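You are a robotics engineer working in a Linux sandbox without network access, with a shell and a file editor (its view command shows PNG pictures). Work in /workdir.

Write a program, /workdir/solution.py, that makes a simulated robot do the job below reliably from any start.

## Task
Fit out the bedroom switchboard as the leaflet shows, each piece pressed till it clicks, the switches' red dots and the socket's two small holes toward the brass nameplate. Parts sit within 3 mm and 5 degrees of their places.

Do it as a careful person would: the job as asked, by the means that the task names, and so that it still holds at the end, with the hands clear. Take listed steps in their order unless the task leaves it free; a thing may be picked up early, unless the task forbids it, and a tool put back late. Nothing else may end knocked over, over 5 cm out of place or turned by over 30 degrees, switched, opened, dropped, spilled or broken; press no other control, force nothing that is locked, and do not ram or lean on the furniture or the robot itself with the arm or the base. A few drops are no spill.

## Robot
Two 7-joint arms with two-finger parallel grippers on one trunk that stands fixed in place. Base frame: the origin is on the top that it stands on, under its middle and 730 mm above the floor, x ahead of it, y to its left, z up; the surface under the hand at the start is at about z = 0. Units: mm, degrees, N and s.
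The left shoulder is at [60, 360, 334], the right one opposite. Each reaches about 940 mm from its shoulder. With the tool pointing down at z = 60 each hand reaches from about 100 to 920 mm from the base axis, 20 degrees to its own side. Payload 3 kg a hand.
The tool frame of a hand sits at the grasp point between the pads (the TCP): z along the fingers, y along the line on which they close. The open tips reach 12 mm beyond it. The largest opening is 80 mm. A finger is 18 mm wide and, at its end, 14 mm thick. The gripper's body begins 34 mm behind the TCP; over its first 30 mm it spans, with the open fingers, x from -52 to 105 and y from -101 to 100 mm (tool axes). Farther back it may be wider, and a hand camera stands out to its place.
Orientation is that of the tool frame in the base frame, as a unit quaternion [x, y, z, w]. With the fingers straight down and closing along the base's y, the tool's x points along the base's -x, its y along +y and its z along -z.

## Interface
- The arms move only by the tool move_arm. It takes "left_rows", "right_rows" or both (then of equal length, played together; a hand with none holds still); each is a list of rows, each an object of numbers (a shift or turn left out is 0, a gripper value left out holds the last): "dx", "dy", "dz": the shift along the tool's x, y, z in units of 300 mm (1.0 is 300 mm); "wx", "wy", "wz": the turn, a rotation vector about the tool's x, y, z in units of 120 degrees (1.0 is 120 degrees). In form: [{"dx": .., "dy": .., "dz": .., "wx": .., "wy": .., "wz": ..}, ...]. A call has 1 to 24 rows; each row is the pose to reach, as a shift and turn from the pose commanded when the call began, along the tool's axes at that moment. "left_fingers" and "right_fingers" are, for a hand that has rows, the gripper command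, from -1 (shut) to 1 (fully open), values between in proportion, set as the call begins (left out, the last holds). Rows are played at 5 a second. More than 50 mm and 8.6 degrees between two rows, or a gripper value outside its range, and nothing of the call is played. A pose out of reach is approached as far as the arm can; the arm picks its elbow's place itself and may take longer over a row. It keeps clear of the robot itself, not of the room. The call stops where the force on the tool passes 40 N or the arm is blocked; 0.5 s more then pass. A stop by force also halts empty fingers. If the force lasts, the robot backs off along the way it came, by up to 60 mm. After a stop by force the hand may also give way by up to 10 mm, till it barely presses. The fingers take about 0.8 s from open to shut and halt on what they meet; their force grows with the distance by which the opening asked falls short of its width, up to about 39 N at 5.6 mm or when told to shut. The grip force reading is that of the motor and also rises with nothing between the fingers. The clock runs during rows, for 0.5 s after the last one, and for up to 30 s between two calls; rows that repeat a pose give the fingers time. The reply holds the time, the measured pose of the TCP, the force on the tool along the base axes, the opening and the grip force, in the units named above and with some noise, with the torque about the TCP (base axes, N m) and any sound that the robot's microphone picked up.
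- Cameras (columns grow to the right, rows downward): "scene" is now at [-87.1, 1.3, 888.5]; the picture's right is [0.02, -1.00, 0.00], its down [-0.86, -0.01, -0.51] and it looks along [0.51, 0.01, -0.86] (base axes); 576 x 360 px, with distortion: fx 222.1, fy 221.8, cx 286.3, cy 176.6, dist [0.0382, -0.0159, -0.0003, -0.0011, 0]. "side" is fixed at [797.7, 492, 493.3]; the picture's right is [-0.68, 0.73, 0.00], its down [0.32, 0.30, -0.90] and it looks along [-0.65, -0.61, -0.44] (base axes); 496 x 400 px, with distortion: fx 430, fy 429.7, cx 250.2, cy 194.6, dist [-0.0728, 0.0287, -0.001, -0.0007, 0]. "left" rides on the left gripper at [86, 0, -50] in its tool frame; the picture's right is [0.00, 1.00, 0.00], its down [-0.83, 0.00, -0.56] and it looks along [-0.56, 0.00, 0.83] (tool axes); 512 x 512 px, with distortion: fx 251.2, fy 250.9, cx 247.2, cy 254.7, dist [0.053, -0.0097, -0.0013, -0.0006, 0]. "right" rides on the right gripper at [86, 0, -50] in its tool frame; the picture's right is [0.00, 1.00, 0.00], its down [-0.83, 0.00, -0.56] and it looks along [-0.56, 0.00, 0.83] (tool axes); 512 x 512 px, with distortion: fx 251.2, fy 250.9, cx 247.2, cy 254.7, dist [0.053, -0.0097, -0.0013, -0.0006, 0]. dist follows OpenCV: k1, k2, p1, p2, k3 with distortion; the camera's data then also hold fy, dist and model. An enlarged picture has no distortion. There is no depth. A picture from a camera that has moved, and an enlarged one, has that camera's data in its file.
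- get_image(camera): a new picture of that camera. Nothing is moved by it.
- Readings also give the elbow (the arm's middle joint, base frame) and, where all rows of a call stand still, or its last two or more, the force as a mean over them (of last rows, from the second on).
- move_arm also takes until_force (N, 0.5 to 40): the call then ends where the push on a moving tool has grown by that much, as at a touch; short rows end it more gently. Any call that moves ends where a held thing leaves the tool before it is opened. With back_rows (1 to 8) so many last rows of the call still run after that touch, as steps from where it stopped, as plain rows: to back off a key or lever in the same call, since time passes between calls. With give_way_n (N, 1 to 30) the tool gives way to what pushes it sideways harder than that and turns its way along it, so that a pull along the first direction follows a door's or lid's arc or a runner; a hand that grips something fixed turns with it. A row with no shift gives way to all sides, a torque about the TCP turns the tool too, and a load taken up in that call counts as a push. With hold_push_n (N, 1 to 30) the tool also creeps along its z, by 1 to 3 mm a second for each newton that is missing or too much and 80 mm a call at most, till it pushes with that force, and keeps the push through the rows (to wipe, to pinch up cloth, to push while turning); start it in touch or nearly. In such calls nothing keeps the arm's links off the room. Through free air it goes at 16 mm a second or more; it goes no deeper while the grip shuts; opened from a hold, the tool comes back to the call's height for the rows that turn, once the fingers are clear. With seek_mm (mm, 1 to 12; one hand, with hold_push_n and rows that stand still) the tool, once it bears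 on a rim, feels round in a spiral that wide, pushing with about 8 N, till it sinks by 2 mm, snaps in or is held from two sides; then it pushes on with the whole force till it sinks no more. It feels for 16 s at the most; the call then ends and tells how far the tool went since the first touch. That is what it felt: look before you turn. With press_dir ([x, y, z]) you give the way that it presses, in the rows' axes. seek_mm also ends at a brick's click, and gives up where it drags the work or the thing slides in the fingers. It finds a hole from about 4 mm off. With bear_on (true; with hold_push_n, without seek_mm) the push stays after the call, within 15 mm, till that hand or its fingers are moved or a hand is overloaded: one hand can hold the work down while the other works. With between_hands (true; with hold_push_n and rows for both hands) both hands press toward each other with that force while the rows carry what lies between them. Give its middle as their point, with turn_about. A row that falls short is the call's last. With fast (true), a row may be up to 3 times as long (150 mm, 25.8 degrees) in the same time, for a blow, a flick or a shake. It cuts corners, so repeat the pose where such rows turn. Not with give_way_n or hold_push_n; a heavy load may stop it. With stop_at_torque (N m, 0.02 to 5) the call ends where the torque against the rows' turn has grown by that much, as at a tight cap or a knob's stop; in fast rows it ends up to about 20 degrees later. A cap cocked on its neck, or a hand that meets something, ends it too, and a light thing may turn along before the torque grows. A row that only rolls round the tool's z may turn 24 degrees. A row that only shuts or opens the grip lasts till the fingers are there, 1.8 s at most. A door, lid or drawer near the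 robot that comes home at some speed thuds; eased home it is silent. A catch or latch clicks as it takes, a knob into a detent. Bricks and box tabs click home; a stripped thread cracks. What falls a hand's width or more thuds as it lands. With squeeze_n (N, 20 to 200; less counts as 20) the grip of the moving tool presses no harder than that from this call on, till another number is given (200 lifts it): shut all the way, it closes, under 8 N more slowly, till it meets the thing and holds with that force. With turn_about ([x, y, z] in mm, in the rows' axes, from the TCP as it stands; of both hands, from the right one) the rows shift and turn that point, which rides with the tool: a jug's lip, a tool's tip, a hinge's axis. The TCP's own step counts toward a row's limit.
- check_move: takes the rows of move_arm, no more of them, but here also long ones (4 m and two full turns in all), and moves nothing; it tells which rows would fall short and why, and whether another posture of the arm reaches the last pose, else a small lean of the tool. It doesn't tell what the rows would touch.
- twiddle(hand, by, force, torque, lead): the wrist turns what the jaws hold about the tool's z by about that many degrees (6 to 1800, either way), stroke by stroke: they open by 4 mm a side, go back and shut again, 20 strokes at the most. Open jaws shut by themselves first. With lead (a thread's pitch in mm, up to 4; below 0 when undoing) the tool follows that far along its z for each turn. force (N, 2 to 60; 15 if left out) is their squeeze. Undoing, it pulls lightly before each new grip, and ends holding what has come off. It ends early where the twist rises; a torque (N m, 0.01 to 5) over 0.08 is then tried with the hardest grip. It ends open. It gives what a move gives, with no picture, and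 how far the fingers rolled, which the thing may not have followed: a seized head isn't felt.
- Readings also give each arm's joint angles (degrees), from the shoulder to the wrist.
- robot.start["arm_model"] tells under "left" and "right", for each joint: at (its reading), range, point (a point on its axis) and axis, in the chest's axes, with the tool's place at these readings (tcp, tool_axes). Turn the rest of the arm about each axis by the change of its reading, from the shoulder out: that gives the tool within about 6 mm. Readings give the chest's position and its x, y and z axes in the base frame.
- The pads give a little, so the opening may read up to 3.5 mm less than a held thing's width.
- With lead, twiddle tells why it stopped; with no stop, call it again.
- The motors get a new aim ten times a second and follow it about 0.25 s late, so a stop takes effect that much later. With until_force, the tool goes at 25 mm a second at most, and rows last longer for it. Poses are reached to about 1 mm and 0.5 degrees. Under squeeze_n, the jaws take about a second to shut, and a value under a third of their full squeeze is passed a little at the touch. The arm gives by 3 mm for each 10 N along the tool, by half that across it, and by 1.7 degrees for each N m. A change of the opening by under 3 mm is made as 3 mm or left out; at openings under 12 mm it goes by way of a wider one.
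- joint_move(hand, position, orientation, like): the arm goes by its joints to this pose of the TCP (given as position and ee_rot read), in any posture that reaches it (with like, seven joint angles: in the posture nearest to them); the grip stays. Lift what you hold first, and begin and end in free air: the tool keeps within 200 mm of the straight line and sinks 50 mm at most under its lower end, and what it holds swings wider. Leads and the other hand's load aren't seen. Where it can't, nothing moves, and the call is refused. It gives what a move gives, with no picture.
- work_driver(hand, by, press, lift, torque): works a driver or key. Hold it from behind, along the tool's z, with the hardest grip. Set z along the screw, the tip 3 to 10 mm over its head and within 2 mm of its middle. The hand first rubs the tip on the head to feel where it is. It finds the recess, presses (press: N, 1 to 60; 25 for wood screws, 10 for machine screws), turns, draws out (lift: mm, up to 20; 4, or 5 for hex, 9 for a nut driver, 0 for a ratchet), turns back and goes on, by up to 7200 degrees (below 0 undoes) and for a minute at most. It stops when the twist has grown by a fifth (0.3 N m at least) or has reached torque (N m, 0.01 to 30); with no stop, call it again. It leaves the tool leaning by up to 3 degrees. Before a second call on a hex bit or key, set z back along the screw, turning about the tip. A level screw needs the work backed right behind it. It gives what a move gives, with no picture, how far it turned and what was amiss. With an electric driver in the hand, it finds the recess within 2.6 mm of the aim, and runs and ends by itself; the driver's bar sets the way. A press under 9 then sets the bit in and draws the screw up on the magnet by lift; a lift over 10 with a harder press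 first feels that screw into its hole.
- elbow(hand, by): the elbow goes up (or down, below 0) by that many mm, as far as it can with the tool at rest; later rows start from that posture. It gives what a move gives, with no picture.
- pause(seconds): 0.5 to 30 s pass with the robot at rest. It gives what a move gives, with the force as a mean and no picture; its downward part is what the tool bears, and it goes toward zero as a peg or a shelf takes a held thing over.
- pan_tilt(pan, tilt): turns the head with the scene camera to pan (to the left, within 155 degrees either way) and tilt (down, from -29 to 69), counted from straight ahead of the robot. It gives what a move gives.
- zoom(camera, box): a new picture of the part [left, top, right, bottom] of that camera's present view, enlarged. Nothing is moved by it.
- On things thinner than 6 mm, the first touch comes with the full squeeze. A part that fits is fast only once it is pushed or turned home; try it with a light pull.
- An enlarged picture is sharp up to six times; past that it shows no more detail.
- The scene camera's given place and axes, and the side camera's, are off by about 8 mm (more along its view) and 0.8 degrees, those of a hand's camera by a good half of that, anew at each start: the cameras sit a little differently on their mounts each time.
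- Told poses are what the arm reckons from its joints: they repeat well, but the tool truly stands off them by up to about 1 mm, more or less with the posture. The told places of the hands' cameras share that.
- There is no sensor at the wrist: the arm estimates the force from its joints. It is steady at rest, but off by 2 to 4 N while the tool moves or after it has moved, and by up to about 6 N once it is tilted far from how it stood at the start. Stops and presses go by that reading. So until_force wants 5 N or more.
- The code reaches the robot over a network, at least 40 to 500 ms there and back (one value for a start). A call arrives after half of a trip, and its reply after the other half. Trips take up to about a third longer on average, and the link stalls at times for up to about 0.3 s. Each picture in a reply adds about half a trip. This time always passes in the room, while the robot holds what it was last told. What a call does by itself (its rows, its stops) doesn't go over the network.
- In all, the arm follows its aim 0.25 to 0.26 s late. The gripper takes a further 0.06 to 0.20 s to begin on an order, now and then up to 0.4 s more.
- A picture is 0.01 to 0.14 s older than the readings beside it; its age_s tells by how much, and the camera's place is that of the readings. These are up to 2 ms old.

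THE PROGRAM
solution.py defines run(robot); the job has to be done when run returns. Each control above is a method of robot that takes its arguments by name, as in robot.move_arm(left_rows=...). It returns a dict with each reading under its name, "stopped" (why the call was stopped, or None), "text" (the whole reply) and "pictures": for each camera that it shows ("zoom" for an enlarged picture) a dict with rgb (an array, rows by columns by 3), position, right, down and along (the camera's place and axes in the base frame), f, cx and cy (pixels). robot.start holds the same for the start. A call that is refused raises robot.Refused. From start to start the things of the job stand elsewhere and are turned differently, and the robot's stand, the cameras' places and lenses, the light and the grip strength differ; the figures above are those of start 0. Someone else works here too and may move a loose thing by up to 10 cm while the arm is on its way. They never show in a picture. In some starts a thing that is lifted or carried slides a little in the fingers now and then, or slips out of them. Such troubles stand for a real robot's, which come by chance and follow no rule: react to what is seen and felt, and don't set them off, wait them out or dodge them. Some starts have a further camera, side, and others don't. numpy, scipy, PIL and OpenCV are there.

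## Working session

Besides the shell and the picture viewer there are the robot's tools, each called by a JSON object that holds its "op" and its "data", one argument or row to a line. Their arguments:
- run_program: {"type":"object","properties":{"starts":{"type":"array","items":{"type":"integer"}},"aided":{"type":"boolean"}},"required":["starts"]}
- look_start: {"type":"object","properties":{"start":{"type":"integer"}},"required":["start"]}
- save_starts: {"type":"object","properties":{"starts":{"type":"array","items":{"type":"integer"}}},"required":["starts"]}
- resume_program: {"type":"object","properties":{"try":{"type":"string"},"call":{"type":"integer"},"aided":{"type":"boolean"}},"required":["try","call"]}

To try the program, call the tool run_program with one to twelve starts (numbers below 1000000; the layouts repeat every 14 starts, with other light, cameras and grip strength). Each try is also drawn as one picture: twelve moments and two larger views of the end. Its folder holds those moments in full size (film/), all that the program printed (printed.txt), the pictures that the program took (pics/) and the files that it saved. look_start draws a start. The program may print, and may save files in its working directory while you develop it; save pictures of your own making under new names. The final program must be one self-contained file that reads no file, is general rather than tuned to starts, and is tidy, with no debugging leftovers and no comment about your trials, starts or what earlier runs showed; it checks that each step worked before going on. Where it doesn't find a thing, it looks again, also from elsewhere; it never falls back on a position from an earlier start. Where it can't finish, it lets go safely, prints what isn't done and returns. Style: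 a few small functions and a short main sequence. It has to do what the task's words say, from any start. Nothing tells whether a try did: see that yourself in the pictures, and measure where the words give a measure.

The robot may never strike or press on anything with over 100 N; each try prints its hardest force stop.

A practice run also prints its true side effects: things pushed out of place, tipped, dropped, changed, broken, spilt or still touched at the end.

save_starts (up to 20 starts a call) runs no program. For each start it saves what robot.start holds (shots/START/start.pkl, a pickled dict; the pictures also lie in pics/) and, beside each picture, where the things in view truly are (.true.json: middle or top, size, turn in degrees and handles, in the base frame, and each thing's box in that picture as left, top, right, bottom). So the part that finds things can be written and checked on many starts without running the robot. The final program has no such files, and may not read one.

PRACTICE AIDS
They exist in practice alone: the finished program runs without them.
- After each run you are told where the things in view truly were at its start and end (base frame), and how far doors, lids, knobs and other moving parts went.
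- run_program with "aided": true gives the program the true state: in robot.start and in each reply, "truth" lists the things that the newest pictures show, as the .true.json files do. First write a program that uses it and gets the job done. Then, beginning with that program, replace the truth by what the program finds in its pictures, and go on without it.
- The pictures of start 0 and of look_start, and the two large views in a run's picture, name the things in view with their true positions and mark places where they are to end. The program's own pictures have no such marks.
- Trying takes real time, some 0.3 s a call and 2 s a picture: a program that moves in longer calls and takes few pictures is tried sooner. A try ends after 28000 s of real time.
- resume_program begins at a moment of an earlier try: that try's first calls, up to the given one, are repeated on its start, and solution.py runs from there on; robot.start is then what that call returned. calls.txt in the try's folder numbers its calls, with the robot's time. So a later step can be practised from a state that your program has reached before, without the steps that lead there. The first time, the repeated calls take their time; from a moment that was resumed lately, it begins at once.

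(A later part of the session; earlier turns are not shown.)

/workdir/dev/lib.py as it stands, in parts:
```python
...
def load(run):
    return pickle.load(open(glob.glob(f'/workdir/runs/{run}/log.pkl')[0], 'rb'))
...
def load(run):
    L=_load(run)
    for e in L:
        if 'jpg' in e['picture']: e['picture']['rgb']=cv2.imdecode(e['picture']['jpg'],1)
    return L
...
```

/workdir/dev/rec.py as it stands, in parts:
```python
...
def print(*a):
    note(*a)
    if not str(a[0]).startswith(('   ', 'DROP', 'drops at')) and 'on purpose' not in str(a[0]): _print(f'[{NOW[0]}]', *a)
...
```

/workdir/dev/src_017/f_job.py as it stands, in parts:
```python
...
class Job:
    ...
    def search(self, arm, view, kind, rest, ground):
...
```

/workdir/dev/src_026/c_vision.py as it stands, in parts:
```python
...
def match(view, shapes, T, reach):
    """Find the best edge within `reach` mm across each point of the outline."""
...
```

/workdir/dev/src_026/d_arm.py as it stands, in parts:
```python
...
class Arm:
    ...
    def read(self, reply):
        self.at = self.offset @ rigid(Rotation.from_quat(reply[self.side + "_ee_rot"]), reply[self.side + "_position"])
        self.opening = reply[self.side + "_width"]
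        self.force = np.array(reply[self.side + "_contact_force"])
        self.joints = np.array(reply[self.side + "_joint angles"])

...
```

```bash
cd /workdir && cat src/f_job.py
```

```text
# ---------------------------------------------------------------- the job

# From where the table is looked over: the two trays first.
LOOKOUTS = ((370, 290), (380, -360), (370, -30), (300, 120), (300, -180), (420, 480), (420, -520))


@dataclass(eq=False)
class Piece:
    kind: str
    pose: np.ndarray

    def stands(self):
        return tilt(self.pose) < 6

    def distance(self, other):
        return norm(apply(self.pose, middle(self.kind)) - apply(other.pose, middle(other.kind)))


@dataclass
class Load:
    """What a hand holds."""
    kind: str
    grip: Grip
    pose: np.ndarray        # the piece in the tool's frame
    origin: np.ndarray      # where it last lay, or is being put down

    def tool_for(self, T):
        return T @ inv(self.pose)

    def where(self):
        return self.grip.arm.at @ self.pose

    def above(self, T):
        return (self.where() - T)[2, 3]


class Job:
    def __init__(self, robot):
        self.arms = [Arm(robot, "left"), Arm(robot, "right")]
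        self.grips = {kind: grips(kind, self.arms) for kind in SHAPES}
        self.ground = np.zeros(PLAN.shape[:2], np.float32)
        self.board = None       # the switchboard's pose
        self.loose = []         # the pieces that have been found and not yet fitted
        self.done = 0           # how many of STEPS are done
        self.load = None        # what a hand holds
        self.surveys = 0        # how often the table has been looked over
        self.sure = False       # whether things lie as they were last seen

    def use(self, arm):
        for other in self.arms:
            if other is not arm:
                other.park()
        arm.straighten()
        return arm

    def scene(self, without=None):
        """The shapes of the board and of the loose pieces, in the base frame."""
        things = [(SHAPES[piece.kind], piece.pose) for piece in self.loose if piece is not without]
        return [shape.moved(T) for shapes, T in things + [(board_shapes(self.done), self.board)] for shape in shapes]

    # ------------------------------------------------------------ finding things

    def lookout(self, x, y):
        """A wide view from above, each survey from a little elsewhere."""
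        arm, aside = self.use(self.arms[int(y < -100)]), (-1, 0, 1)[self.surveys % 3]
        arm.travel(hand_pose(x, y + 45 * aside, 250, 15 * aside, 20), 80)
        return arm, arm.look()

    def look(self, arm, points, margin, without=None):
        """A close view, in which the things already found hide what lies behind them."""
        view = arm.look(points, margin)
        view.blockers += self.scene(without)
        return view

    def find_board(self):
        shapes = board_shapes(self.done)
        for x, y in ((370, -30), (340, 110), (340, -170), (430, -30)):
            arm, view = self.lookout(x, y)
            slack, sure = (6, 6, 4, 1, 1, 2), 0
            if self.board is not None:
                T, sure = fit(view, shapes, self.board, slack)
            if sure < 0.85:
                guesses = [T for _, T in sightings(view, shapes, pose(), WOOD, 3, 360)]
                T, sure = best_fit(view, shapes, guesses, turns(0, 180), slack)
                T, sure = best_fit(arm.look(cloud(shapes, T)), shapes, [T], turns(0, 180), slack)
            if sure > 0.7:
                self.board = pose(*T[:2, 3], 0, heading(T))
                return view
        raise Setback("the switchboard was not found")

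    def calibrate(self, arm):
        """Work out how the hand's camera sits from views of the board with the hand turned."""
        shapes, seen = board_shapes(self.done), []

        def misfit(x):
            T = pose(x[6], x[7], 0, x[8])
            gaps = [m.weight * m.gaps(view, T, view.told @ twist(x[:6])) for view, m in seen]
            return np.concatenate(gaps + [0.1 * x[:3], 0.5 * x[3:6]])

        x = np.r_[np.zeros(6), self.board[:2, 3], heading(self.board)]
        self.use(arm)
        for ahead, z, yaw, lean in ((130, 200, 0, 20), (70, 160, 55, 0), (50, 150, 115, 0), (50, 150, 180, 0)):
            arm.travel(hand_pose(self.board[0, 3] + ahead, self.board[1, 3], z, -arm.sign * yaw, lean), 80)
            view = arm.look(cloud(shapes, self.board), 15)
            T, sure = fit(view, shapes, self.board, (15, 15, 4, 1, 1, 2))
            if sure > 0.8:
                seen.append((view, match(view, shapes, T, 1)))
                x = least_squares(misfit, x, loss="soft_l1", f_scale=0.3).x
                arm.mount, self.board = twist(x[:6]), pose(x[6], x[7], 0, x[8])
        if len(seen) < 3 or np.median(abs(misfit(x))) > 0.25:
            arm.mount = np.eye(4)
            raise Setback(f"the {arm.side} camera could not be calibrated")
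        arm.calibrated = True

    def missing(self, kind):
        return sum(k == kind for k, _ in STEPS[self.done:]) - sum(piece.kind == kind for piece in self.loose)

    def is_new(self, piece):
        known = self.loose + [Piece(kind, self.board @ seat) for kind, seat in STEPS[:self.done]]
        return all(piece.distance(other) > 18 for other in known if (other.kind == "frame") == (piece.kind == "frame"))

    def note(self, found, least=0.68):
        """Of these pieces, with how sure each is, keep the surest that are missing; upright ones are surer."""
        for sure, piece in sorted(found, key=lambda option: -option[0] - 0.05 * option[1].stands()):
            if sure > least and self.missing(piece.kind) and self.is_new(piece):
                self.loose.append(piece)

    def untried(self, view, kind, guesses):
        return [T for T in guesses if self.is_new(Piece(kind, T)) and exposed(view, SHAPES[kind], T)]

    def confirm(self, arm, view, kind, guesses, sway, floor=-8):
        """Look closely at the guesses that the view bears out best."""
        shapes, slack = SHAPES[kind], (3, 3, 2 + sway, sway, sway, 6)
        slides = sorted(range(-36, 37, 6), key=abs) if kind == "frame" else [0]
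        fits = [best_fit(view, shapes, [T @ pose(x) for x in slides], ALIKE[kind], slack)
                for T in self.untried(view, kind, guesses)]
        found = []
        for T, sure in sorted(fits, key=lambda option: -option[1])[:self.missing(kind) + 3]:
            if sure > 0.45 and sum(surety > 0.85 for surety, _ in found) < self.missing(kind):
                close = self.look(arm, cloud(shapes, T), 12)
                T, sure = best_fit(close, shapes, [T], ALIKE[kind], slack)
                if exposed(close, shapes, T) and cloud(shapes, T)[:, 2].min() > floor:
                    found.append((sure, Piece(kind, T)))
        self.note(found)

    def identify(self, arm, points, level, ground):
        """How each missing small piece would best fit what lies at these points, any way up."""
        view, found = self.look(arm, points, 25), []
        for kind in filter(self.missing, SMALL):
            shapes, lies = SHAPES[kind], [raised(rest, level) for rest in rests(kind)]
            seen = [option for lie in lies for option in sightings(view, shapes, lie, ground, 2, 360)]
            guesses = self.untried(view, kind, [T for _, T in sorted(seen, key=lambda option: -option[0])])
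            fits = [best_fit(view, shapes, [T], ALIKE[kind], (4, 4, 4, 4, 4, 4)) for T in guesses[:5]]
            fits.sort(key=lambda option: -option[1])
            if fits and 0.35 < fits[0][1] < 0.85:       # it may lean on something
                fits += [fit(view, shapes, T, (4, 4, 4, 15, 15, 4)) for T, _ in fits[:2]]
            found += [(sure, Piece(kind, T)) for T, sure in fits if exposed(view, shapes, T)]
        return found

    def search_standing(self, arm, view, earlier):
        """Look for the pieces where they stood before; the first time, as they are laid out on the trays."""
        for kind in filter(self.missing, SHAPES):
            guesses = [piece.pose for piece in earlier if piece.kind == kind and piece.stands()]
            if not earlier:
                lie = pose(z=8 + STAND.get(kind, 0))
                seen = sightings(view, SHAPES[kind], lie, MAT, self.missing(kind) + 3, 180)
                guesses = [T for score, T in seen if score > 0.35]
            self.confirm(arm, view, kind, guesses, 1)

    def search_strayed(self, arm, view):
        """Look for pieces that have been moved or have fallen."""
        for level, ground in ((14, MAT), (2, WOOD)):
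            if self.missing("frame"):
                seen = sightings(view, SHAPES["frame"], pose(z=level), ground, 4, 180)
                self.confirm(arm, view, "frame", [T for _, T in seen], 4)
        known = None
        while known != len(self.loose) and any(map(self.missing, SMALL)):
            known, view.blockers, found = len(self.loose), view.hand + self.scene(), []
            for points in strays(view, self.ground):
                on_tray = under(self.ground, points).mean() > 4
                found += self.identify(arm, points, *((8, MAT) if on_tray else (0, WOOD)))
            self.note(found)

    def search_board(self, arm, view):
        """Look for pieces that have come to lie in the next seat or elsewhere on the switchboard."""
        kind, seat = STEPS[self.done]
        if self.missing(kind):
            seats = [raised(self.board @ seat, dz) for dz in range(0, ENTRY.get(kind, 20) + 1, 5)]
            self.confirm(arm, view, kind, seats, 2, seat[2, 3] - 3)
        for (level, ground), x in product(((55, CREAM), (18, MAHOGANY)), (-90, 0, 90)):
            if any(map(self.missing, SMALL)):
                points = apply(self.board, block(70, 90, level, level + 20, x))
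                self.note(self.identify(arm, points, level, ground), 0.8)

    def sweep(self, places, search, *more, least=0):
        """Search from these places in turn, while anything is missing."""
        for k, place in enumerate(places):
            if k < least or any(map(self.missing, SHAPES)):
                arm, view = self.lookout(*place)
                view.blockers += self.scene()
                self.ground = np.maximum(self.ground, ground_seen(view))
                search(arm, view, *more)

    def survey(self):
        """Find the board and the pieces that are still to be fitted."""
        self.surveys += 1
        self.let_go()
        for arm in self.arms[::-1]:
            arm.refused.clear()
            if not arm.calibrated:
                self.find_board()
                self.calibrate(arm)
        self.ground = ground_seen(self.find_board())
        earlier, self.loose = self.loose, []
        self.sweep(LOOKOUTS[:3], self.search_standing, earlier, least=2)
        lost = [piece.pose[:2, 3] + (60, 0) for piece in earlier if self.is_new(piece)]
        nearest = sorted(LOOKOUTS, key=lambda place: min((norm(place - spot) for spot in lost), default=0))
        self.sweep(nearest, self.search_strayed)
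        self.sweep([self.board[:2, 3] + (90, 0)], self.search_board)
        self.sure = True

    # ------------------------------------------------------------ choosing a move

    def spots(self, kind, lie, heights, cost):
        """Free, flat places in front of the board where a piece that lies so may be set down."""
        found, points = [], cloud(SHAPES[kind], lie)
        footprint = lattice(*zip(points.min(0)[:2] - 12, points.max(0)[:2] + 12), (0, 0))
        for x, y, turn in product((310, 345, 380), range(-240, 300, 60), (0, 90, 180, 270)):
            T = pose(x, y, 0, heading(self.board) + turn)
            below = under(heights, apply(T, footprint))
            if np.ptp(below) == 0 and below[0] <= (8 if y > 0 else 0):      # the right tray has holders on it
                found.append(Place(raised(T, below[0]) @ lie, cost + abs(x - 345) / 70 + abs(y - self.board[1, 3]) / 200))
        return found

    def aims(self, piece, seats, heights):
        """Goals, stopovers and grips: to a seat, else more nearly upright, else into the open; without seats, away."""
        kind, exact = piece.kind, self.grips[piece.kind]
        lies = [rest @ turn for rest in rests(kind) for turn in turns(0, 180)]
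        lie = max(lies, key=lambda T: T[2, :3] @ piece.pose[2, :3])
        spots = [] if kind == "light" and tilt(lie) == 0 else self.spots(kind, lie, heights, 7)
        if not seats:
            yield [spot for spot in spots if piece.distance(Piece(kind, spot.pose)) > 150], spots, exact
            return
        if tilt(lie) < 45 or kind == "light":
            yield seats, spots, exact
        lies = [grounded(kind, Rotation.from_euler(axis, sign * angle, degrees=True))
                for angle, axis, sign in product(np.arange(0, tilt(lie) - 50, 7.5), "xy", (1, -1))]
        yield [spot for T in lies for spot in self.spots(kind, T, heights, 20 + tilt(T) / 2)], spots, exact
        yield spots, [], rough_grips(kind, piece.pose, self.arms)

    def plan(self, piece, seats=None):
        """The cost and the first move of the best that can be done with a piece."""
        heights = relief(self.ground, self.scene(piece))
        for goals, stopovers, choices in self.aims(piece, seats, heights):
            cost, chain = route(piece.pose, goals, stopovers, choices, SHAPES[piece.kind], heights, self.arms)
            if chain:
                return cost, (piece, chain[1], chain[2])
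        return np.inf, None

    def next_move(self):
        """The piece to take, the grip, and the place to bring it to."""
        kind, seat = STEPS[self.done]
        seats = [Place(self.board @ seat @ turn, 0, True) for turn in SAME[kind]]
        wanted = [piece for piece in self.loose if piece.kind == kind]
        wanted = [piece for piece in wanted if apply(piece.pose, middle(kind))[2] > 47] or wanted   # on the board
        if not wanted:
            raise Setback(f"no {kind} was found")
        for piece in wanted:
            if norm((piece.pose - seats[0].pose)[:3, 3]) < 3:       # it is in, so it is pressed but never pulled
                seats = [Place(piece.pose, 0, True) for seat in seats if near(piece.pose, seat.pose, 3, 10)]
                if not seats:
                    raise Setback(f"the {kind} sits the wrong way round")
        _, move = min((self.plan(piece, seats) for piece in wanted), key=lambda option: option[0])
        gaps = {other: min(other.distance(piece) for piece in wanted) for other in self.loose}
        for neighbour in sorted(gaps, key=gaps.get):
            if move is None and 0 < gaps[neighbour] < 110:
                _, move = self.plan(neighbour)
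        if move is None:
            raise Setback(f"no hand can get at the {kind}")
        return move

    def advance(self):
        """Make one move; a grip that fails is less likely to be chosen again."""
        piece, grip, place = self.next_move()
        try:
            if self.pick(piece, grip, place):
                (self.insert if place.is_seat else self.set_down)(place.pose)
        except Setback:
            for other in self.grips[piece.kind]:
                other.cost += 1.5 * (other.arm is grip.arm and near(other.tool, grip.tool, 10, 20))
            raise

    # ------------------------------------------------------------ handling

    def pick(self, piece, grip, place):
        """Take the piece up; False if the move has to be planned anew, being out of reach or the piece elsewhere."""
        arm, shapes, planned = self.use(grip.arm), SHAPES[piece.kind], piece.pose
        arm.clicked, sway = False, 0.5 if tilt(planned) < 3 else 3
        if not arm.manages(planned @ grip.tool):
            return False
        arm.travel(raised(planned @ grip.tool, 65), grip.width + SPARE)
        if not arm.manages(place.pose @ grip.tool):
            return False
        for height, slack in ((65, (6, 6, 4, sway, sway, 4)), (7, (2, 2, 3, sway, sway, 2))):
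            if height < 65 and not arm.feel(raised(piece.pose @ grip.tool, height)):
                raise Setback(f"the hand met something on its way down to the {piece.kind}")
            view = self.look(arm, cloud(shapes, piece.pose), 12, piece)
            piece.pose, sure = best_fit(view, shapes, [piece.pose], ALIKE[piece.kind], slack)
            if sure < 0.6:
                raise Setback(f"the {piece.kind} is not where it was")
            if not near(piece.pose, planned, 15, 15):
                return False
        if not arm.feel(piece.pose @ grip.tool):
            raise Setback(f"the hand met something beside the {piece.kind}")
        if not near(arm.at, piece.pose @ grip.tool, 1.2, 1):
            arm.settle(piece.pose @ grip.tool)
        held = inv(arm.at) @ piece.pose
        self.load = Load(piece.kind, grip, pose(y=-(held @ grip.tool)[1, 3]) @ held, piece.pose)
        self.loose.remove(piece)
        arm.refused.clear()
        arm.grip(0)
        self.check_load(self.look(arm, cloud(shapes, piece.pose), 10), (1, 1, 1, 1, 0.5, 2))
        return True

    def check_load(self, view, slack=(1, 0.3, 1, 0.3, 1, 0.3)):
        """See how the piece sits in the fingers now."""
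        load, arm = self.load, self.load.grip.arm
        if arm.opening < 10 or abs(arm.opening + 1 - load.grip.width) > 4 and not load.grip.rough:
            raise Setback(f"the {load.kind} is not between the fingers")
        if load.grip.rough:
            return
        T, sure = fit(view, SHAPES[load.kind], load.where(), slack, arm.at)
        if sure < 0.8:
            slid, surer = fit(view, SHAPES[load.kind], load.where(), (10, 0.5, 10, 0.5, 10, 0.5), arm.at)
            if surer > sure + 0.1 and near(slid, load.where(), 18, 18):
                T, sure = slid, surer
        if sure < 0.5:
            raise Setback(f"the {load.kind} does not sit in the fingers as it should")
        load.pose = inv(arm.at) @ T
        if not near(load.pose, inv(load.grip.tool), 8, 12):
            raise Setback(f"the {load.kind} has slid too far in the fingers")

    def check_board(self, view, seat, shapes, slack):
        """See where the switchboard is now, past these shapes; gives the seat's pose."""
        view = copy(view)
        view.blockers = view.hand + shapes
        T, sure = fit(view, board_shapes(self.done), self.board, slack, self.board @ seat)
        if sure < 0.6:
            raise Setback("the switchboard is not where it was")
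        self.board = T
        return T @ seat

    def release(self):
        load, arm = self.load, self.load.grip.arm
        arm.grip(min(max(arm.opening, load.grip.width) + SPARE, 80))
        self.load = None
        self.loose.append(Piece(load.kind, load.origin))
        arm.glide(arm.path(arm.aim, raised(arm.aim, 45), 12))
        return self.loose[-1]

    def set_down(self, T):
        load, arm = self.load, self.load.grip.arm
        arm.travel(load.tool_for(raised(T, 45)))
        load.origin = T
        self.check_load(arm.look(cloud(SHAPES[load.kind], load.where()), 10))
        if arm.feel(load.tool_for(raised(T, 4))):
            arm.feel(load.tool_for(raised(T, -4)), 6, 1.5)
        self.release()
        self.sure = not load.grip.rough and any(abs(tilt(T) - tilt(rest)) < 1 for rest in rests(load.kind))

    def line_up(self, seat, slack):
        """One picture of the held piece and the board below it; gives the seat's pose."""
        load, held = self.load, SHAPES[self.load.kind]
        view = self.look(load.grip.arm, np.vstack([cloud(held, load.where()), cloud(held, self.board @ seat)]), 22)
        self.check_load(view)
        return self.check_board(view, seat, [shape.moved(load.where()) for shape in held], slack)

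    def insert(self, T):
        load, arm = self.load, self.load.grip.arm
        seat, entry = inv(self.board) @ T, ENTRY.get(load.kind, 20)
        if near(load.where(), T, entry - 3, 4):
            return self.press(seat)
        arm.travel(load.tool_for(raised(T, 90 - T[2, 3])))
        T = self.line_up(seat, (5, 5, 2, 0.3, 0.3, 1.5))
        for _ in range(4):
            arm.glide(arm.path(arm.aim, load.tool_for(raised(T, max(entry + 5, load.above(T)))), 5))
            arm.feel(load.tool_for(raised(T, entry + 4)))
            T = self.line_up(seat, (2, 2, 1, 0.3, 0.3, 1))
            arm.settle(load.tool_for(raised(T, entry + 2)))
            print('   entry', untwist(inv(T) @ load.where()))
            for force in (10, 14):
                if not arm.clicked and load.above(T) > entry - 3:
                    arm.feel(raised(arm.aim, 2.5 - load.above(T)), force, 2)
                    print('   in', untwist(inv(T) @ load.where()))
            if not arm.clicked and load.above(T) > entry - 3 and load.kind in ENTRY:
                arm.seek()
                print('   sought', untwist(inv(T) @ load.where()), arm.force)
            if arm.clicked or load.above(T) < entry - 3:
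                return self.press(seat)
        raise Setback(f"the {load.kind} would not go in")

    def press(self, seat):
        """Push till the piece clicks, let go, and see that it sits."""
        load, arm, shapes = self.load, self.load.grip.arm, SHAPES[self.load.kind]
        T, free = self.board @ seat, True
        while free and not arm.clicked and (arm.aim @ load.pose)[2, 3] > T[2, 3] - 18:
            free = arm.play([raised(arm.aim, -dz) for dz in (1, 2, 2)])
            print('   press', round(load.above(T), 1), arm.force, arm.clicked)
        if free and not arm.clicked and arm.force[2] < 10:
            raise Setback(f"the {load.kind} met no seat")
        load.origin = load.where()
        self.board = pose(*(load.origin - T)[:2, 3]) @ self.board       # it may have been dragged along
        T = self.board @ seat
        piece = self.release()
        view = self.look(arm, cloud(shapes, T), 25, piece)
        T = self.check_board(view, seat, [shape.moved(T) for shape in shapes], (10, 10, 1, 0.3, 0.3, 2))
        seen, sure = max((fit(view, shapes, T, (1, 1, z, 1, 1, 1)) for z in (0.5, 3)), key=lambda option: option[1])
        proud = (seen - T)[2, 3]
        print('   seated', untwist(inv(T) @ seen), sure)
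        heard = arm.clicked and sure > 0.45 and (proud < 2.5 or sure < 0.75)
        if not (heard or not free and sure > 0.6 and proud < 0.8):      # no click: it may have clicked before
            raise Setback(f"the {load.kind} did not click home")
        self.loose.remove(piece)
        self.done += 1

    def let_go(self):
        """Put back whatever a hand still holds, or else down where it is, and take both hands aside."""
        load = self.load
        if load is not None:
            arm = load.grip.arm
            if arm.opening > 5 and not near(load.where(), load.origin, 5, 5):
                with suppress(Setback):
                    arm.travel(load.tool_for(raised(load.origin, 25)))
                arm.feel(raised(arm.aim, 10 - arm.aim[2, 3]), 6, 2)
            self.release()
        for arm in self.arms:
            arm.park()


def carry_out_step(job, setbacks):
    """Fit the next piece, looking the table over anew after each setback; False if that can't be done."""
    step, surveys = job.done, job.surveys
    for _ in range(40):
        try:
            if not job.sure:
                job.survey()
            job.advance()
        except setbacks as setback:
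            print(f"Setback: {setback}.")
            job.sure = False
        if job.done > step or job.surveys > surveys + 9:
            break
    return job.done > step


def run(robot):
    job, setbacks = Job(robot), (Setback, robot.Refused)
    for arm in job.arms:
        arm.play(arm.path(arm.aim, raised(arm.aim, 50)))
    for _ in STEPS:
        if not carry_out_step(job, setbacks):
            break
    with suppress(*setbacks):
        job.let_go()
    left = [kind for kind, _ in STEPS[job.done:]]
    print(f"Not fitted: {', '.join(left)}." if left else "The switchboard is fitted out.")
```

```bash
cd /workdir && for s in 56 57 58 59 60 61 62 63 64 65 66 67; do echo "=== $s"; grep -c limit runs/026_start$s/trace.txt; done; grep -B6 -A3 limit runs/026_start65/trace.txt | cut -c1-330
```

```text
=== 56
2
=== 57
0
=== 58
1
=== 59
1
=== 60
1
=== 61
1
=== 62
0
=== 63
2
=== 64
2
=== 65
2
=== 66
1
=== 67
0
[79 t190]    entry [-0.4 -0.2 22.2 -0.2 -0.   0. ]
[80 t193]    in [-0.2 -0.1  2.4 -0.2 -0.   0. ]
[81 t194]    press 1.9 [-2.  -2.3 10.2] False
[82 t195]    press 1.6 [-2.3 -4.6 15.6] False
[83 t197]     stopped:  | heard: snap [202.8, -38.5, 66.4] [-2.7, -5.9, 19.4] 44.7
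[83 t197]    press 0.5 [-2.7 -5.9 19.4] True
[84 t197]     stopped: row 2 (right hand): the force on the tool passed its limit at 174 N (the readings are from after the stop) | heard: None [202.4, -37.7, 65.4] [-6.8, -5.9, 26.2] 58.8
[85 t198]     stopped: row 1 (right hand): the force on the tool passed its limit at 121 N (the readings are from after the stop) | heard: None [202.8, -37.7, 65.2] [-0.7, 0.0, -0.4] 68.9
[87 t201]     stopped: row 2 (right hand): the held thing left the tool | heard: None [202.9, -37.6, 82.5] [-1.2, -0.5, 0.7] 58.8
[88 t201]   v41 press/look board0 sure 0.98 moved [ 0.4 -0.9 -0.2 -0.   0.   0.1] at [198.5 -74.1  -0.1] -93.2
[88 t201]   v41 press/look socket sure 0.83 moved [-0.   0.3  0.1  0.  -0.   0.1] at [200.5 -39.4  32. ] -93.2
```

```bash
cd /workdir && cat dev/rec.py; cat dev/tr.sh; diff dev/src_020/d_arm.py src/d_arm.py; grep -n "def press" -A28 dev/src_020/f_job.py
```

```text
# ---- recorder (development only)
import pickle as _pk, traceback as _tb, time as _time
np.set_printoptions(precision=1, suppress=True, linewidth=200)
LOG, TRUTH, NOW, TRACE = [], [None], [0, 0], []
def note(*a): TRACE.append(f'[{NOW[0]} t{NOW[1]:.0f}] ' + ' '.join(str(x) for x in a))
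_print = print
def print(*a):
    note(*a)
    if not str(a[0]).startswith(('   ', 'DROP', 'drops at')) and 'on purpose' not in str(a[0]): _print(f'[{NOW[0]}]', *a)
_view_init, _look, _fit = View.__init__, Arm.look, fit
def _init(self, picture, mount, blockers):
    _view_init(self, picture, mount, blockers); self.picture = picture
View.__init__ = _init
def _rec_look(self, *a, **k):
    v = _look(self, *a, **k); v.n = len(LOG)
    pic = dict(v.picture); pic['jpg'] = cv2.imencode('.jpg', pic.pop('rgb'), [1, 97])[1]
    LOG.append(dict(picture=pic, mount=self.mount, at=self.at, opening=self.opening, side=self.side, fits=[], truth=TRUTH[0], call=NOW[0],
                    why='/'.join(f.name for f in _tb.extract_stack()[-3:-1])))
    return v
Arm.look = _rec_look
def _name(shapes): return next((k for k, s in SHAPES.items() if s is shapes), f'board{JOB[0].done}')
def fit(view, shapes, guess, slack, axes=None):
    T, sure = _fit(view, shapes, guess, slack, axes)
    e = LOG[view.n]
    e['fits'].append(dict(name=_name(shapes), guess=guess, T=T, sure=sure, slack=slack, axes=axes, blockers=[s.points for s in view.blockers[5:] if s.planes is not None] if len(e['fits']) < 6 else None))
    if not any(w in e['why'] for w in ('confirm', 'lookout', 'identify')):
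        A = pose(*guess[:3, 3]) if axes is None else axes
        note(f"  v{view.n} {e['why']} {_name(shapes)} sure {sure:.2f} moved", untwist(inv(A) @ T @ inv(guess) @ A), 'at', T[:3, 3], f'{heading(T):.1f}')
    return T, sure
JOB = [None]
_job_init, _next = Job.__init__, Job.next_move
def _ji(self, robot): JOB[0] = self; _job_init(self, robot)
Job.__init__ = _ji
def _nm(self):
    SNAPS.append(dict(call=NOW[0], done=self.done, board=self.board, loose=[(p.kind, p.pose) for p in self.loose], ground=np.float16(self.ground),
                      arms=[{k: v for k, v in a.__dict__.items() if k != 'robot'} for a in self.arms]))
    t0 = _time.process_time(); piece, grip, place = out = _next(self); W = piece.pose @ grip.tool
    note('MOVE', piece.kind, piece.pose[:3, 3], grip.arm.side, f'w{grip.width} yaw {heading(W):.0f} lean {np.degrees(np.arcsin(W[2, 0])):.0f} ->',
         'seat' if place.is_seat else place.pose[:3, 3], f'{heading(place.pose @ grip.tool):.0f} lean {np.degrees(np.arcsin((place.pose @ grip.tool)[2, 0])):.0f} tilt {tilt(piece.pose):.0f}>{tilt(place.pose):.0f} {_time.process_time() - t0:.0f}s', self.arms[0].joints.astype(int)[[2, 4]], self.arms[1].joints.astype(int)[[2, 4]])
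    return out
Job.next_move = _nm
_survey = Job.survey
KNOWN = {}
NAMES = {'indicator module':'indicator','bell module':'bell','socket module':'socket','regulator module':'regulator','switch module':'switch','cover frame':'frame','fan knob':'knob','night light':'light'}
def _sv(self):
    t0, n0 = _time.process_time(), len(LOG); _survey(self)
    true = {(NAMES[t['name']], tuple(t['centre']), t['tilt']) for e in LOG[n0:] for t in e['truth'] or [] if t['name'] in NAMES}
    out = []
    for p in self.loose:
        c = cloud(SHAPES[p.kind]); c = apply(p.pose, (c.min(0) + c.max(0)) / 2)
        t = min((t for t in true if t[0] == p.kind), key=lambda t: norm(c - t[1]), default=(None, (0, 0, 0), 0)); true.discard(t)
        if tilt(p.pose) > 3 or p.kind == STEPS[self.done][0] or norm(c - t[1]) > 5 or t[2] > 3:
            out.append(f'{p.kind} {c.round().astype(int)} t{tilt(p.pose):.0f} (true t{t[2]:.0f} off {norm(c - t[1]):.0f})')
    miss = list(filter(self.missing, SHAPES))
    note('SURVEY', f'{_time.process_time() - t0:.0f}s v{n0}-{len(LOG) - 1}', '; '.join(out), *(['MISSING', miss, [t for t in true if t[0] in miss and (t[1][2] < 45 or t[2] > 3 or t[0] != 'switch')]] if miss else []))
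Job.survey = _sv
ERR, SNAPS = [], []
_play = Arm.play
def _rec_play(self, poses, opening=None, **o):
    before = self.aim; ok = _play(self, poses, opening, **o)
    ERR.append(dict(call=NOW[0], side=self.side, before=before, aim=self.aim, at=self.at, ok=ok, n=len(poses), force=self.force, options=o, why='/'.join(f.name for f in _tb.extract_stack()[-3:-1])))
    return ok
Arm.play = _rec_play
class Spy:
    def __init__(s, r): s.r, s.start, s.Refused = r, r.start, r.Refused
    def __getattr__(s, name):
        def call(**k):
            out = getattr(s.r, name)(**k); NOW[0] += 1; NOW[1] = out.get('time', NOW[1])
            if 'truth' in out: TRUTH[0] = out['truth']
            if out.get('stopped') or 'heard' in out:
                side = 'left' if 'left_rows' in k else 'right'
                note('    stopped:', (out.get('stopped') or '').replace('the force on the tool changed by as much as was asked', 'TOUCH').split('; the commanded')[0][11:150], '| heard:', out.get('heard'), out[side + '_position'], out[side + '_contact_force'], out[side + '_width'])
            if name == 'check_move' and 'fall short' in out['text']: note('    CHECK', out['text'][:170])
            if 'seek_mm' in k or name == 'joint_move' or 'out of reach' in out['text']: note('    TEXT', [l for l in out['text'].split('\n') if not l.startswith(('left_', 'right_', 'chest', 'time'))], out.get('left_joint angles'), out.get('right_joint angles'))
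            return out
        return call
_run = run
def run(robot):
    t0 = _time.time()
    try: _run(Spy(robot))
    except Exception: print(_tb.format_exc()[-700:])
    finally:
        print(f'views {len(LOG)} sim {NOW[1]:.0f}s real {_time.time() - t0:.0f}s cpu {_time.process_time():.0f}s')
        _pk.dump(LOG, open('log.pkl', 'wb')); _pk.dump((ERR, SNAPS), open('state.pkl', 'wb')); open('trace.txt', 'w').write('\n'.join(TRACE) + '\n')
#!/bin/sh
grep -E "MOVE|CHECK|DROP|SURVEY|Setback|TEXT|limit|seated" /workdir/runs/$1/trace.txt | sed -e 's/"[a-z]* joints allow[^"]*"//' -e 's/approached as far as the arm can: //' | cut -c1-${2:-260}
4a5
> UPPER_ARM, FOREARM = 327, 393           # from joint to joint
34a36
>         self.stopped = None                                 # why its last move was stopped
44c46,50
<         steps = [untwist(inv(self.aim) @ T) / np.repeat([300, 120], 3) for T in poses]
---
>         steps = np.array([untwist(inv(self.aim) @ T) for T in poses])
>         for before, turn in zip(steps[:, 3:], steps[1:, 3:]):
>             if norm(turn - before) > 180:       # it goes on past half a turn
>                 turn -= 360 * unit(turn)
>         steps /= np.repeat([300, 120], 3)
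55,56c61,63
<             self.clicked |= any(sound in str(reply.get("heard")) for sound in ("snap", "click"))
<             if reply["stopped"] or "out of reach" in reply["text"] and not near(self.at, leg[-1], 3, 1.5):
---
>             self.stopped, heard = reply["stopped"], str(reply.get("heard"))
>             self.clicked = (self.clicked or "snap" in heard or "click" in heard) and "pop" not in heard
>             if self.stopped or "out of reach" in reply["text"] and not near(self.at, leg[-1], 3, 1.5):
88a96,102
>     def bend(self, T):
>         """The angle between forearm and fingers; with a nearly straight wrist the arm shakes as it presses."""
>         out, far, high = self.wrist(T)
>         span = np.hypot(far, high)
>         fold = np.arccos(min(1, (FOREARM ** 2 + span ** 2 - UPPER_ARM ** 2) / (2 * FOREARM * span)))
>         return 78 - np.degrees(fold - np.arctan2(high, far) + np.arcsin(T[:3, 2] @ out))
> 
114,122c128,135
<     def manages(self, *stops):
<         """Ask the robot whether the hand can travel to these poses in turn; the first that it can't is noted."""
<         ways = [self.way(A, B) for A, B in zip((self.aim, *stops), stops)]
<         poses = [way[k] for way in ways for k in np.linspace(0, len(way) - 1, 24 // len(ways), dtype=int)]
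<         if "fall short" not in self.robot.check_move(**self.rows(poses))["text"]:
<             return True
<         if len(stops) == 1 or self.manages(*stops[:-1]):
<             self.refused.append(stops[-1])
<         return False
---
>     def manages(self, T):
>         """Ask the robot whether the hand can travel to that pose; one that it can't is noted."""
>         way = self.way(self.aim, T)
>         poses = [way[k] for k in np.linspace(0, len(way) - 1, min(len(way), 24), dtype=int)]
>         if "fall short" in self.robot.check_move(**self.rows(poses))["text"]:
>             self.refused.append(T)
>             return False
>         return True
126c139
<             raise Setback(f"the {self.side} hand did not get where it was sent")
---
>             raise Setback(f"the {self.side} hand did not arrive ({self.stopped or 'out of reach'})")
143,148c156,163
<     def unwind(self):
<         """Up, and by the joints into a plain posture."""
<         self.play(self.path(self.aim, raised(self.aim, 300 - self.aim[2, 3])))
<         position = [self.shoulder[0] + 360, self.shoulder[1], 330]
<         self.read(self.robot.joint_move(hand=self.side, position=position, orientation=[0, 1, 0, 0], like=PLAIN))
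<         self.aim = self.at
---
>     def straighten(self, anyway=False):
>         """An arm that has got twisted goes up, and by its joints into a plain posture."""
>         if anyway or abs(self.joints[[2, 4]]).max() > 60:
>             self.play(self.path(self.aim, raised(self.aim, 380 - self.aim[2, 3])))
>             ahead = [self.shoulder[0] + 360, self.shoulder[1], 400]
>             with suppress(self.robot.Refused):
>                 self.read(self.robot.joint_move(hand=self.side, position=ahead, orientation=[0, 1, 0, 0], like=PLAIN))
>             self.aim = self.at
151,161c166,175
<         """Out to the side; an arm that doesn't get there, or gets there twisted, is unwound first."""
<         if self.parked:
<             return
<         T = hand_pose(self.shoulder[0] + 200, self.shoulder[1] + self.sign * 330, 260, self.sign * 30)
<         with suppress(Setback):
<             self.travel(T)
<         if not near(self.at, T, 12, 3) or abs(self.joints[[2, 4]]).max() > 70:
<             with suppress(self.robot.Refused):
<                 self.unwind()
<             self.travel(T)
<         self.parked = True
---
>         """Out to the side, away from the work."""
>         if not self.parked:
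>             T = hand_pose(self.shoulder[0] + 200, self.shoulder[1] + self.sign * 330, 260, self.sign * 30)
>             self.straighten()
>             try:
>                 self.travel(T)
>             except Setback:
>                 self.straighten(anyway=True)
>                 self.travel(T)
>             self.parked = True
164,166c178,183
<         """Open the fingers that wide, or shut them on something."""
<         if not any(self.play([self.aim] * 5, opening) and self.opening > opening - 3 for _ in range(3)):
<             raise Setback(f"the {self.side} fingers are hindered")
---
>         """Stop pressing down, and open the fingers that wide or shut them on something."""
>         for _ in range(3):
>             eased = raised(self.aim, max(0, (self.at - self.aim)[2, 3]))
>             if self.play([eased] * 5, opening) and self.opening > opening - 3:
>                 return
>         raise Setback(f"the {self.side} fingers are hindered")
380:    def press(self, seat):
381-        """Push till the piece clicks, let go, and see that it sits."""
382-        load, arm, shapes = self.load, self.load.grip.arm, SHAPES[self.load.kind]
383-        T, free = self.board @ seat, True
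384-        while free and not arm.clicked and (arm.aim @ load.pose)[2, 3] > T[2, 3] - 18:
385-            free = arm.play([raised(arm.aim, -dz) for dz in (1, 2, 2)])
386-            print('   press', round(load.above(T), 1), arm.force, arm.clicked)
387-        if free and not arm.clicked and arm.force[2] < 10:
388-            raise Setback(f"the {load.kind} met no seat")
389-        arm.play([raised(arm.aim, max(0, (arm.at - arm.aim)[2, 3]))])
390-        load.origin = load.where()
391-        piece = self.release()
392-        view = self.look(arm, cloud(shapes, T), 25, piece)
393-        T = self.check_board(view, seat, [shape.moved(T) for shape in shapes], (10, 10, 1, 0.3, 0.3, 2))
394-        seen, sure = max((fit(view, shapes, T, (1, 1, z, 1, 1, 1)) for z in (0.5, 3)), key=lambda option: option[1])
395-        proud = (seen - T)[2, 3]
396-        print('   seated', untwist(inv(T) @ seen), sure)
397-        heard = arm.clicked and sure > 0.45 and (proud < 2.5 or sure < 0.75)
398-        if not (heard or not free and sure > 0.6 and proud < 0.8):      # no click: it may have clicked before
399-            raise Setback(f"the {load.kind} did not click home")
400-        self.loose.remove(piece)
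401-        self.done += 1
402-
403-    def let_go(self):
404-        """Put back whatever a hand still holds, or else down where it is, and take both hands aside."""
405-        load = self.load
406-        if load is not None:
407-            arm = load.grip.arm
408-            if arm.opening > 5 and not near(load.where(), load.origin, 5, 5):
```

```bash
cd /workdir && cat > dev/stops.py <<'E'
import sys,re,pickle,glob,numpy as np
np.set_printoptions(precision=1,suppress=True,linewidth=200)
for d in sorted(sum((glob.glob('runs/'+p) for p in sys.argv[1:]),[])):
    try: L=open(d+'/trace.txt').read().split('\n')
    except FileNotFoundError: continue
    ERR,_=pickle.load(open(d+'/state.pkl','rb'))
    by={e['call']:e for e in ERR}
    last=None
    for i,l in enumerate(L):
        if 'MOVE' in l: last=l
        if 'passed its limit' in l:
            n=int(re.match(r'\[(\d+)',l).group(1)); e=by.get(n); p=by.get(n-1)
            print(d[5:],n,e and e['why'],re.search(r'row \d+',l).group(0),re.search(r'at \d+ N',l).group(0),l.split('|')[1][:90])
            print('      ',last[:140])
            if p: print('       before: F',p['force'],'at-aim',(p['at']-p['aim'])[:3,3],p['why'])
E
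python3 dev/stops.py '026_*' '021_*' '020_*' '019_*' '018_*'
```

```text
018_start31 125 insert/press row 3 at 43 N  heard: None [184.8, 7.4, 85.9] [-1.1, -0.1, 3.0] 43.7
       [102 t225] MOVE indicator [374.  255.5   7.7] left w45 yaw -88 lean 0 -> seat 102 lean -0 tilt 0>0
       before: F [-4.  10.  35.7] at-aim [ 0.  -0.3  7.9] insert/press
018_start34 881 insert/press row 2 at 46 N  heard: None [201.3, -94.8, 84.9] [0.0, 4.4, 3.8] 35.4
       [864 t3037] MOVE light [201.1 -92.5  53.6] left w36.2 yaw -171 lean -2 -> seat -171 lean -0 tilt 2>0
       before: F [-5.8 11.4 38.2] at-aim [-0.1 -0.7 13. ] insert/press
020_start40 463 insert/press row 1 at 40 N  heard: None [221.7, 47.1, 64.6] [1.1, 0.3, -4.8] 59.2
       [442 t952] MOVE frame [ 306.6 -229.1   15. ] left w60 yaw -7 lean -0 -> seat -95 lean 0 tilt 0>0 0s [-35 -19] [-6 -3]
       before: F [-3.1  5.4 14. ] at-aim [-0.1 -0.1  2.5] insert/press
020_start43 635 insert/press row 3 at 45 N  heard: None [216.4, 46.8, 59.0] [-4.5, 2.2, 3.8] 59.7
       [617 t1442] MOVE frame [205.   20.6  40.1] left w60 yaw -104 lean 1 -> seat -104 lean -0 tilt 1>0 0s [-23 -12] [9 2]
       before: F [-3.3  6.6 23.3] at-aim [-0.6  0.2 12.2] insert/press
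021_start47 540 insert/press row 3 at 42 N  heard: snap [188.4, -68.9, 84.0] [0.5, 0.2, -5.7] 35.2
       [516 t1092] MOVE light [ 386.7 -456.7   10.5] right w36.2 yaw 171 lean -0 -> seat -0 lean 1 tilt 0>1 0s [ 30 -20] [-28 -15]
       before: F [ -6.  -11.4  31.8] at-aim [-0.1 -0.1  1.5] insert/press
021_start47 610 insert/press row 3 at 42 N  heard: None [188.6, -69.9, 83.5] [-3.7, 4.2, 1.9] 35.5
       [593 t1297] MOVE light [188.6 -67.8  47.6] left w36.2 yaw 2 lean 0 -> seat 2 lean 0 tilt 1>1 0s [-28 -15] [35 19]
       before: F [-4.5 12.9 32.8] at-aim [-0.3 -0.8 10.7] insert/press
021_start55 414 insert/press row 1 at 147 N  heard: pop [219.1, 46.4, 65.7] [0.8, 0.3, 1.5] 59.3
       [392 t701] MOVE frame [ 312.3 -222.4   15.4] left w60 yaw 0 lean -0 -> seat -101 lean 0 tilt 0>0 0s [ 55 -15] [-58 -40]
       before: F [-9.4 11.  33.2] at-aim [-0.1  0.4  3.1] insert/press
026_start56 76 insert/press row 2 at 55 N  heard: snap [210.2, -48.3, 66.8] [-0.9, 1.3, -4.9] 44.7
       [56 t135] MOVE socket [296.  255.4   9. ] right w45 yaw 90 lean 7 -> seat 89 lean 7 tilt 0>0 0s [7 6] [-10  -5]
       before: F [0.1 1.2 2.5] at-aim [0.  0.1 1.3] insert/press
026_start56 107 release/grip row 2 at 45 N  heard: None [209.1, -164.9, 64.5] [3.4, 1.2, -0.4] 54.0
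       [79 t175] MOVE regulator [296.  154.8   7.5] left w45 yaw 180 lean -0 -> seat -1 lean 0 tilt 0>0 0s [-26 -14] [71 12]
       before: F [-0.7 10.1 23. ] at-aim [ 0.  -0.3  9.5] insert/press
026_start58 242 release/grip row 2 at 53 N  heard: None [221.7, 15.7, 65.4] [0.7, 0.1, 2.0] 54.2
       [218 t438] MOVE switch [380.  60.   0.] left w45 yaw -99 lean 7 -> seat -99 lean 7 tilt 0>0 0s [-29 -15] [-14 -25]
       before: F [-2.8  4.6 16.3] at-aim [ 0.5 -0.1  4.4] insert/press
026_start59 97 release/grip row 2 at 40 N  heard: None [217.4, -158.2, 65.3] [-0.7, -1.8, -0.3] 55.4
       [71 t184] MOVE regulator [290.3 163.3   8.2] left w45 yaw -89 lean 7 -> seat -79 lean 8 tilt 0>0 0s [-29 -16] [68  9]
       before: F [-4.9  7.7 21.3] at-aim [-0.3 -0.3  8.5] insert/press
026_start60 217 release/grip row 2 at 59 N  heard: None [200.2, -150.7, 64.4] [1.2, 1.2, 0.8] 55.1
       [196 t406] MOVE regulator [337.5 193.4   8. ] left w45 yaw -24 lean 0 -> seat -91 lean -0 tilt 0>0 0s [16 10] [-30 -16]
       before: F [-1.   4.9 13.8] at-aim [-0.1  0.2  5.9] insert/press
026_start61 350 release/grip row 2 at 54 N  heard: None [207.3, -87.8, 64.9] [1.0, -0.6, -0.6] 55.8
       [323 t712] MOVE switch [345. -60.   0.] left w45 yaw 0 lean -0 -> seat -90 lean -0 tilt 0>0 0s [0 0] [ 5 -3]
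       before: F [ 0.4  4.1 14. ] at-aim [-0.1  0.   4.8] insert/press
026_start63 132 release/grip row 2 at 45 N  heard: None [226.2, -164.8, 67.1] [0.3, -3.0, 0.1] 52.8
       [110 t228] MOVE regulator [278.4 224.1   8.3] left w45 yaw -0 lean 22 -> seat 9 lean 22 tilt 0>0 0s [27 28] [-32 -17]
       before: F [-3.5  6.8 23.9] at-aim [0.2 0.1 7.8] insert/press
026_start63 162 release/grip row 2 at 55 N  heard: None [194.6, 3.8, 65.7] [1.5, -1.2, 0.7] 57.1
       [135 t263] MOVE indicator [381.3 244.9   7.4] right w45 yaw 90 lean 7 -> seat 99 lean 7 tilt 0>0 0s [ 54 -14] [-32 -17]
       before: F [-3.5 -3.1 19. ] at-aim [0.5 0.5 5.5] insert/press
026_start64 125 release/grip row 2 at 40 N  heard: None [212.5, 14.0, 65.4] [-0.8, -0.3, 1.2] 59.1
       [102 t200] MOVE indicator [373.  272.    8.1] left w45 yaw -91 lean 8 -> seat -89 lean 7 tilt 0>0 0s [  5 -18] [-32 -17]
       before: F [-2.9  4.7 13.9] at-aim [-0.2 -0.2  4.6] insert/press
026_start64 384 release/grip row 2 at 55 N  heard: None [212.0, -146.4, 79.5] [0.7, -1.6, 2.7] 35.8
       [360 t639] MOVE knob [ 246.5 -408.6    7.9] right w29.7 yaw -0 lean 30 -> seat 121 lean 30 tilt 0>0 0s [13 -2] [11  6]
       before: F [-4.9 -6.7 22.9] at-aim [-0.1  0.2  2.8] insert/press
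026_start65 84 release/grip row 2 at 174 N  heard: None [202.4, -37.7, 65.4] [-6.8, -5.9, 26.2] 58.8
       [63 t167] MOVE socket [294.  254.4   8.9] right w45 yaw 89 lean 7 -> seat 86 lean 7 tilt 0>0 0s [-30 -16] [13  4]
       before: F [-2.7 -5.9 19.4] at-aim [-0.3  0.3  4.1] insert/press
026_start65 85 release/grip row 1 at 121 N  heard: None [202.8, -37.7, 65.2] [-0.7, 0.0, -0.4] 68.9
       [63 t167] MOVE socket [294.  254.4   8.9] right w45 yaw 89 lean 7 -> seat 86 lean 7 tilt 0>0 0s [-30 -16] [13  4]
       before: F [-6.8 -5.9 26.2] at-aim [0. 0. 0.] release/grip
026_start66 317 release/grip row 2 at 66 N  heard: None [215.6, -64.1, 64.7] [0.3, 1.3, -0.6] 59.1
       [293 t498] MOVE switch [380.   0.   0.] left w45 yaw 179 lean -0 -> seat -91 lean -0 tilt 0>0 0s [ 28 -40] [0 0]
       before: F [-1.   6.6 14.8] at-aim [-0.1 -0.1  2.4] insert/press
```

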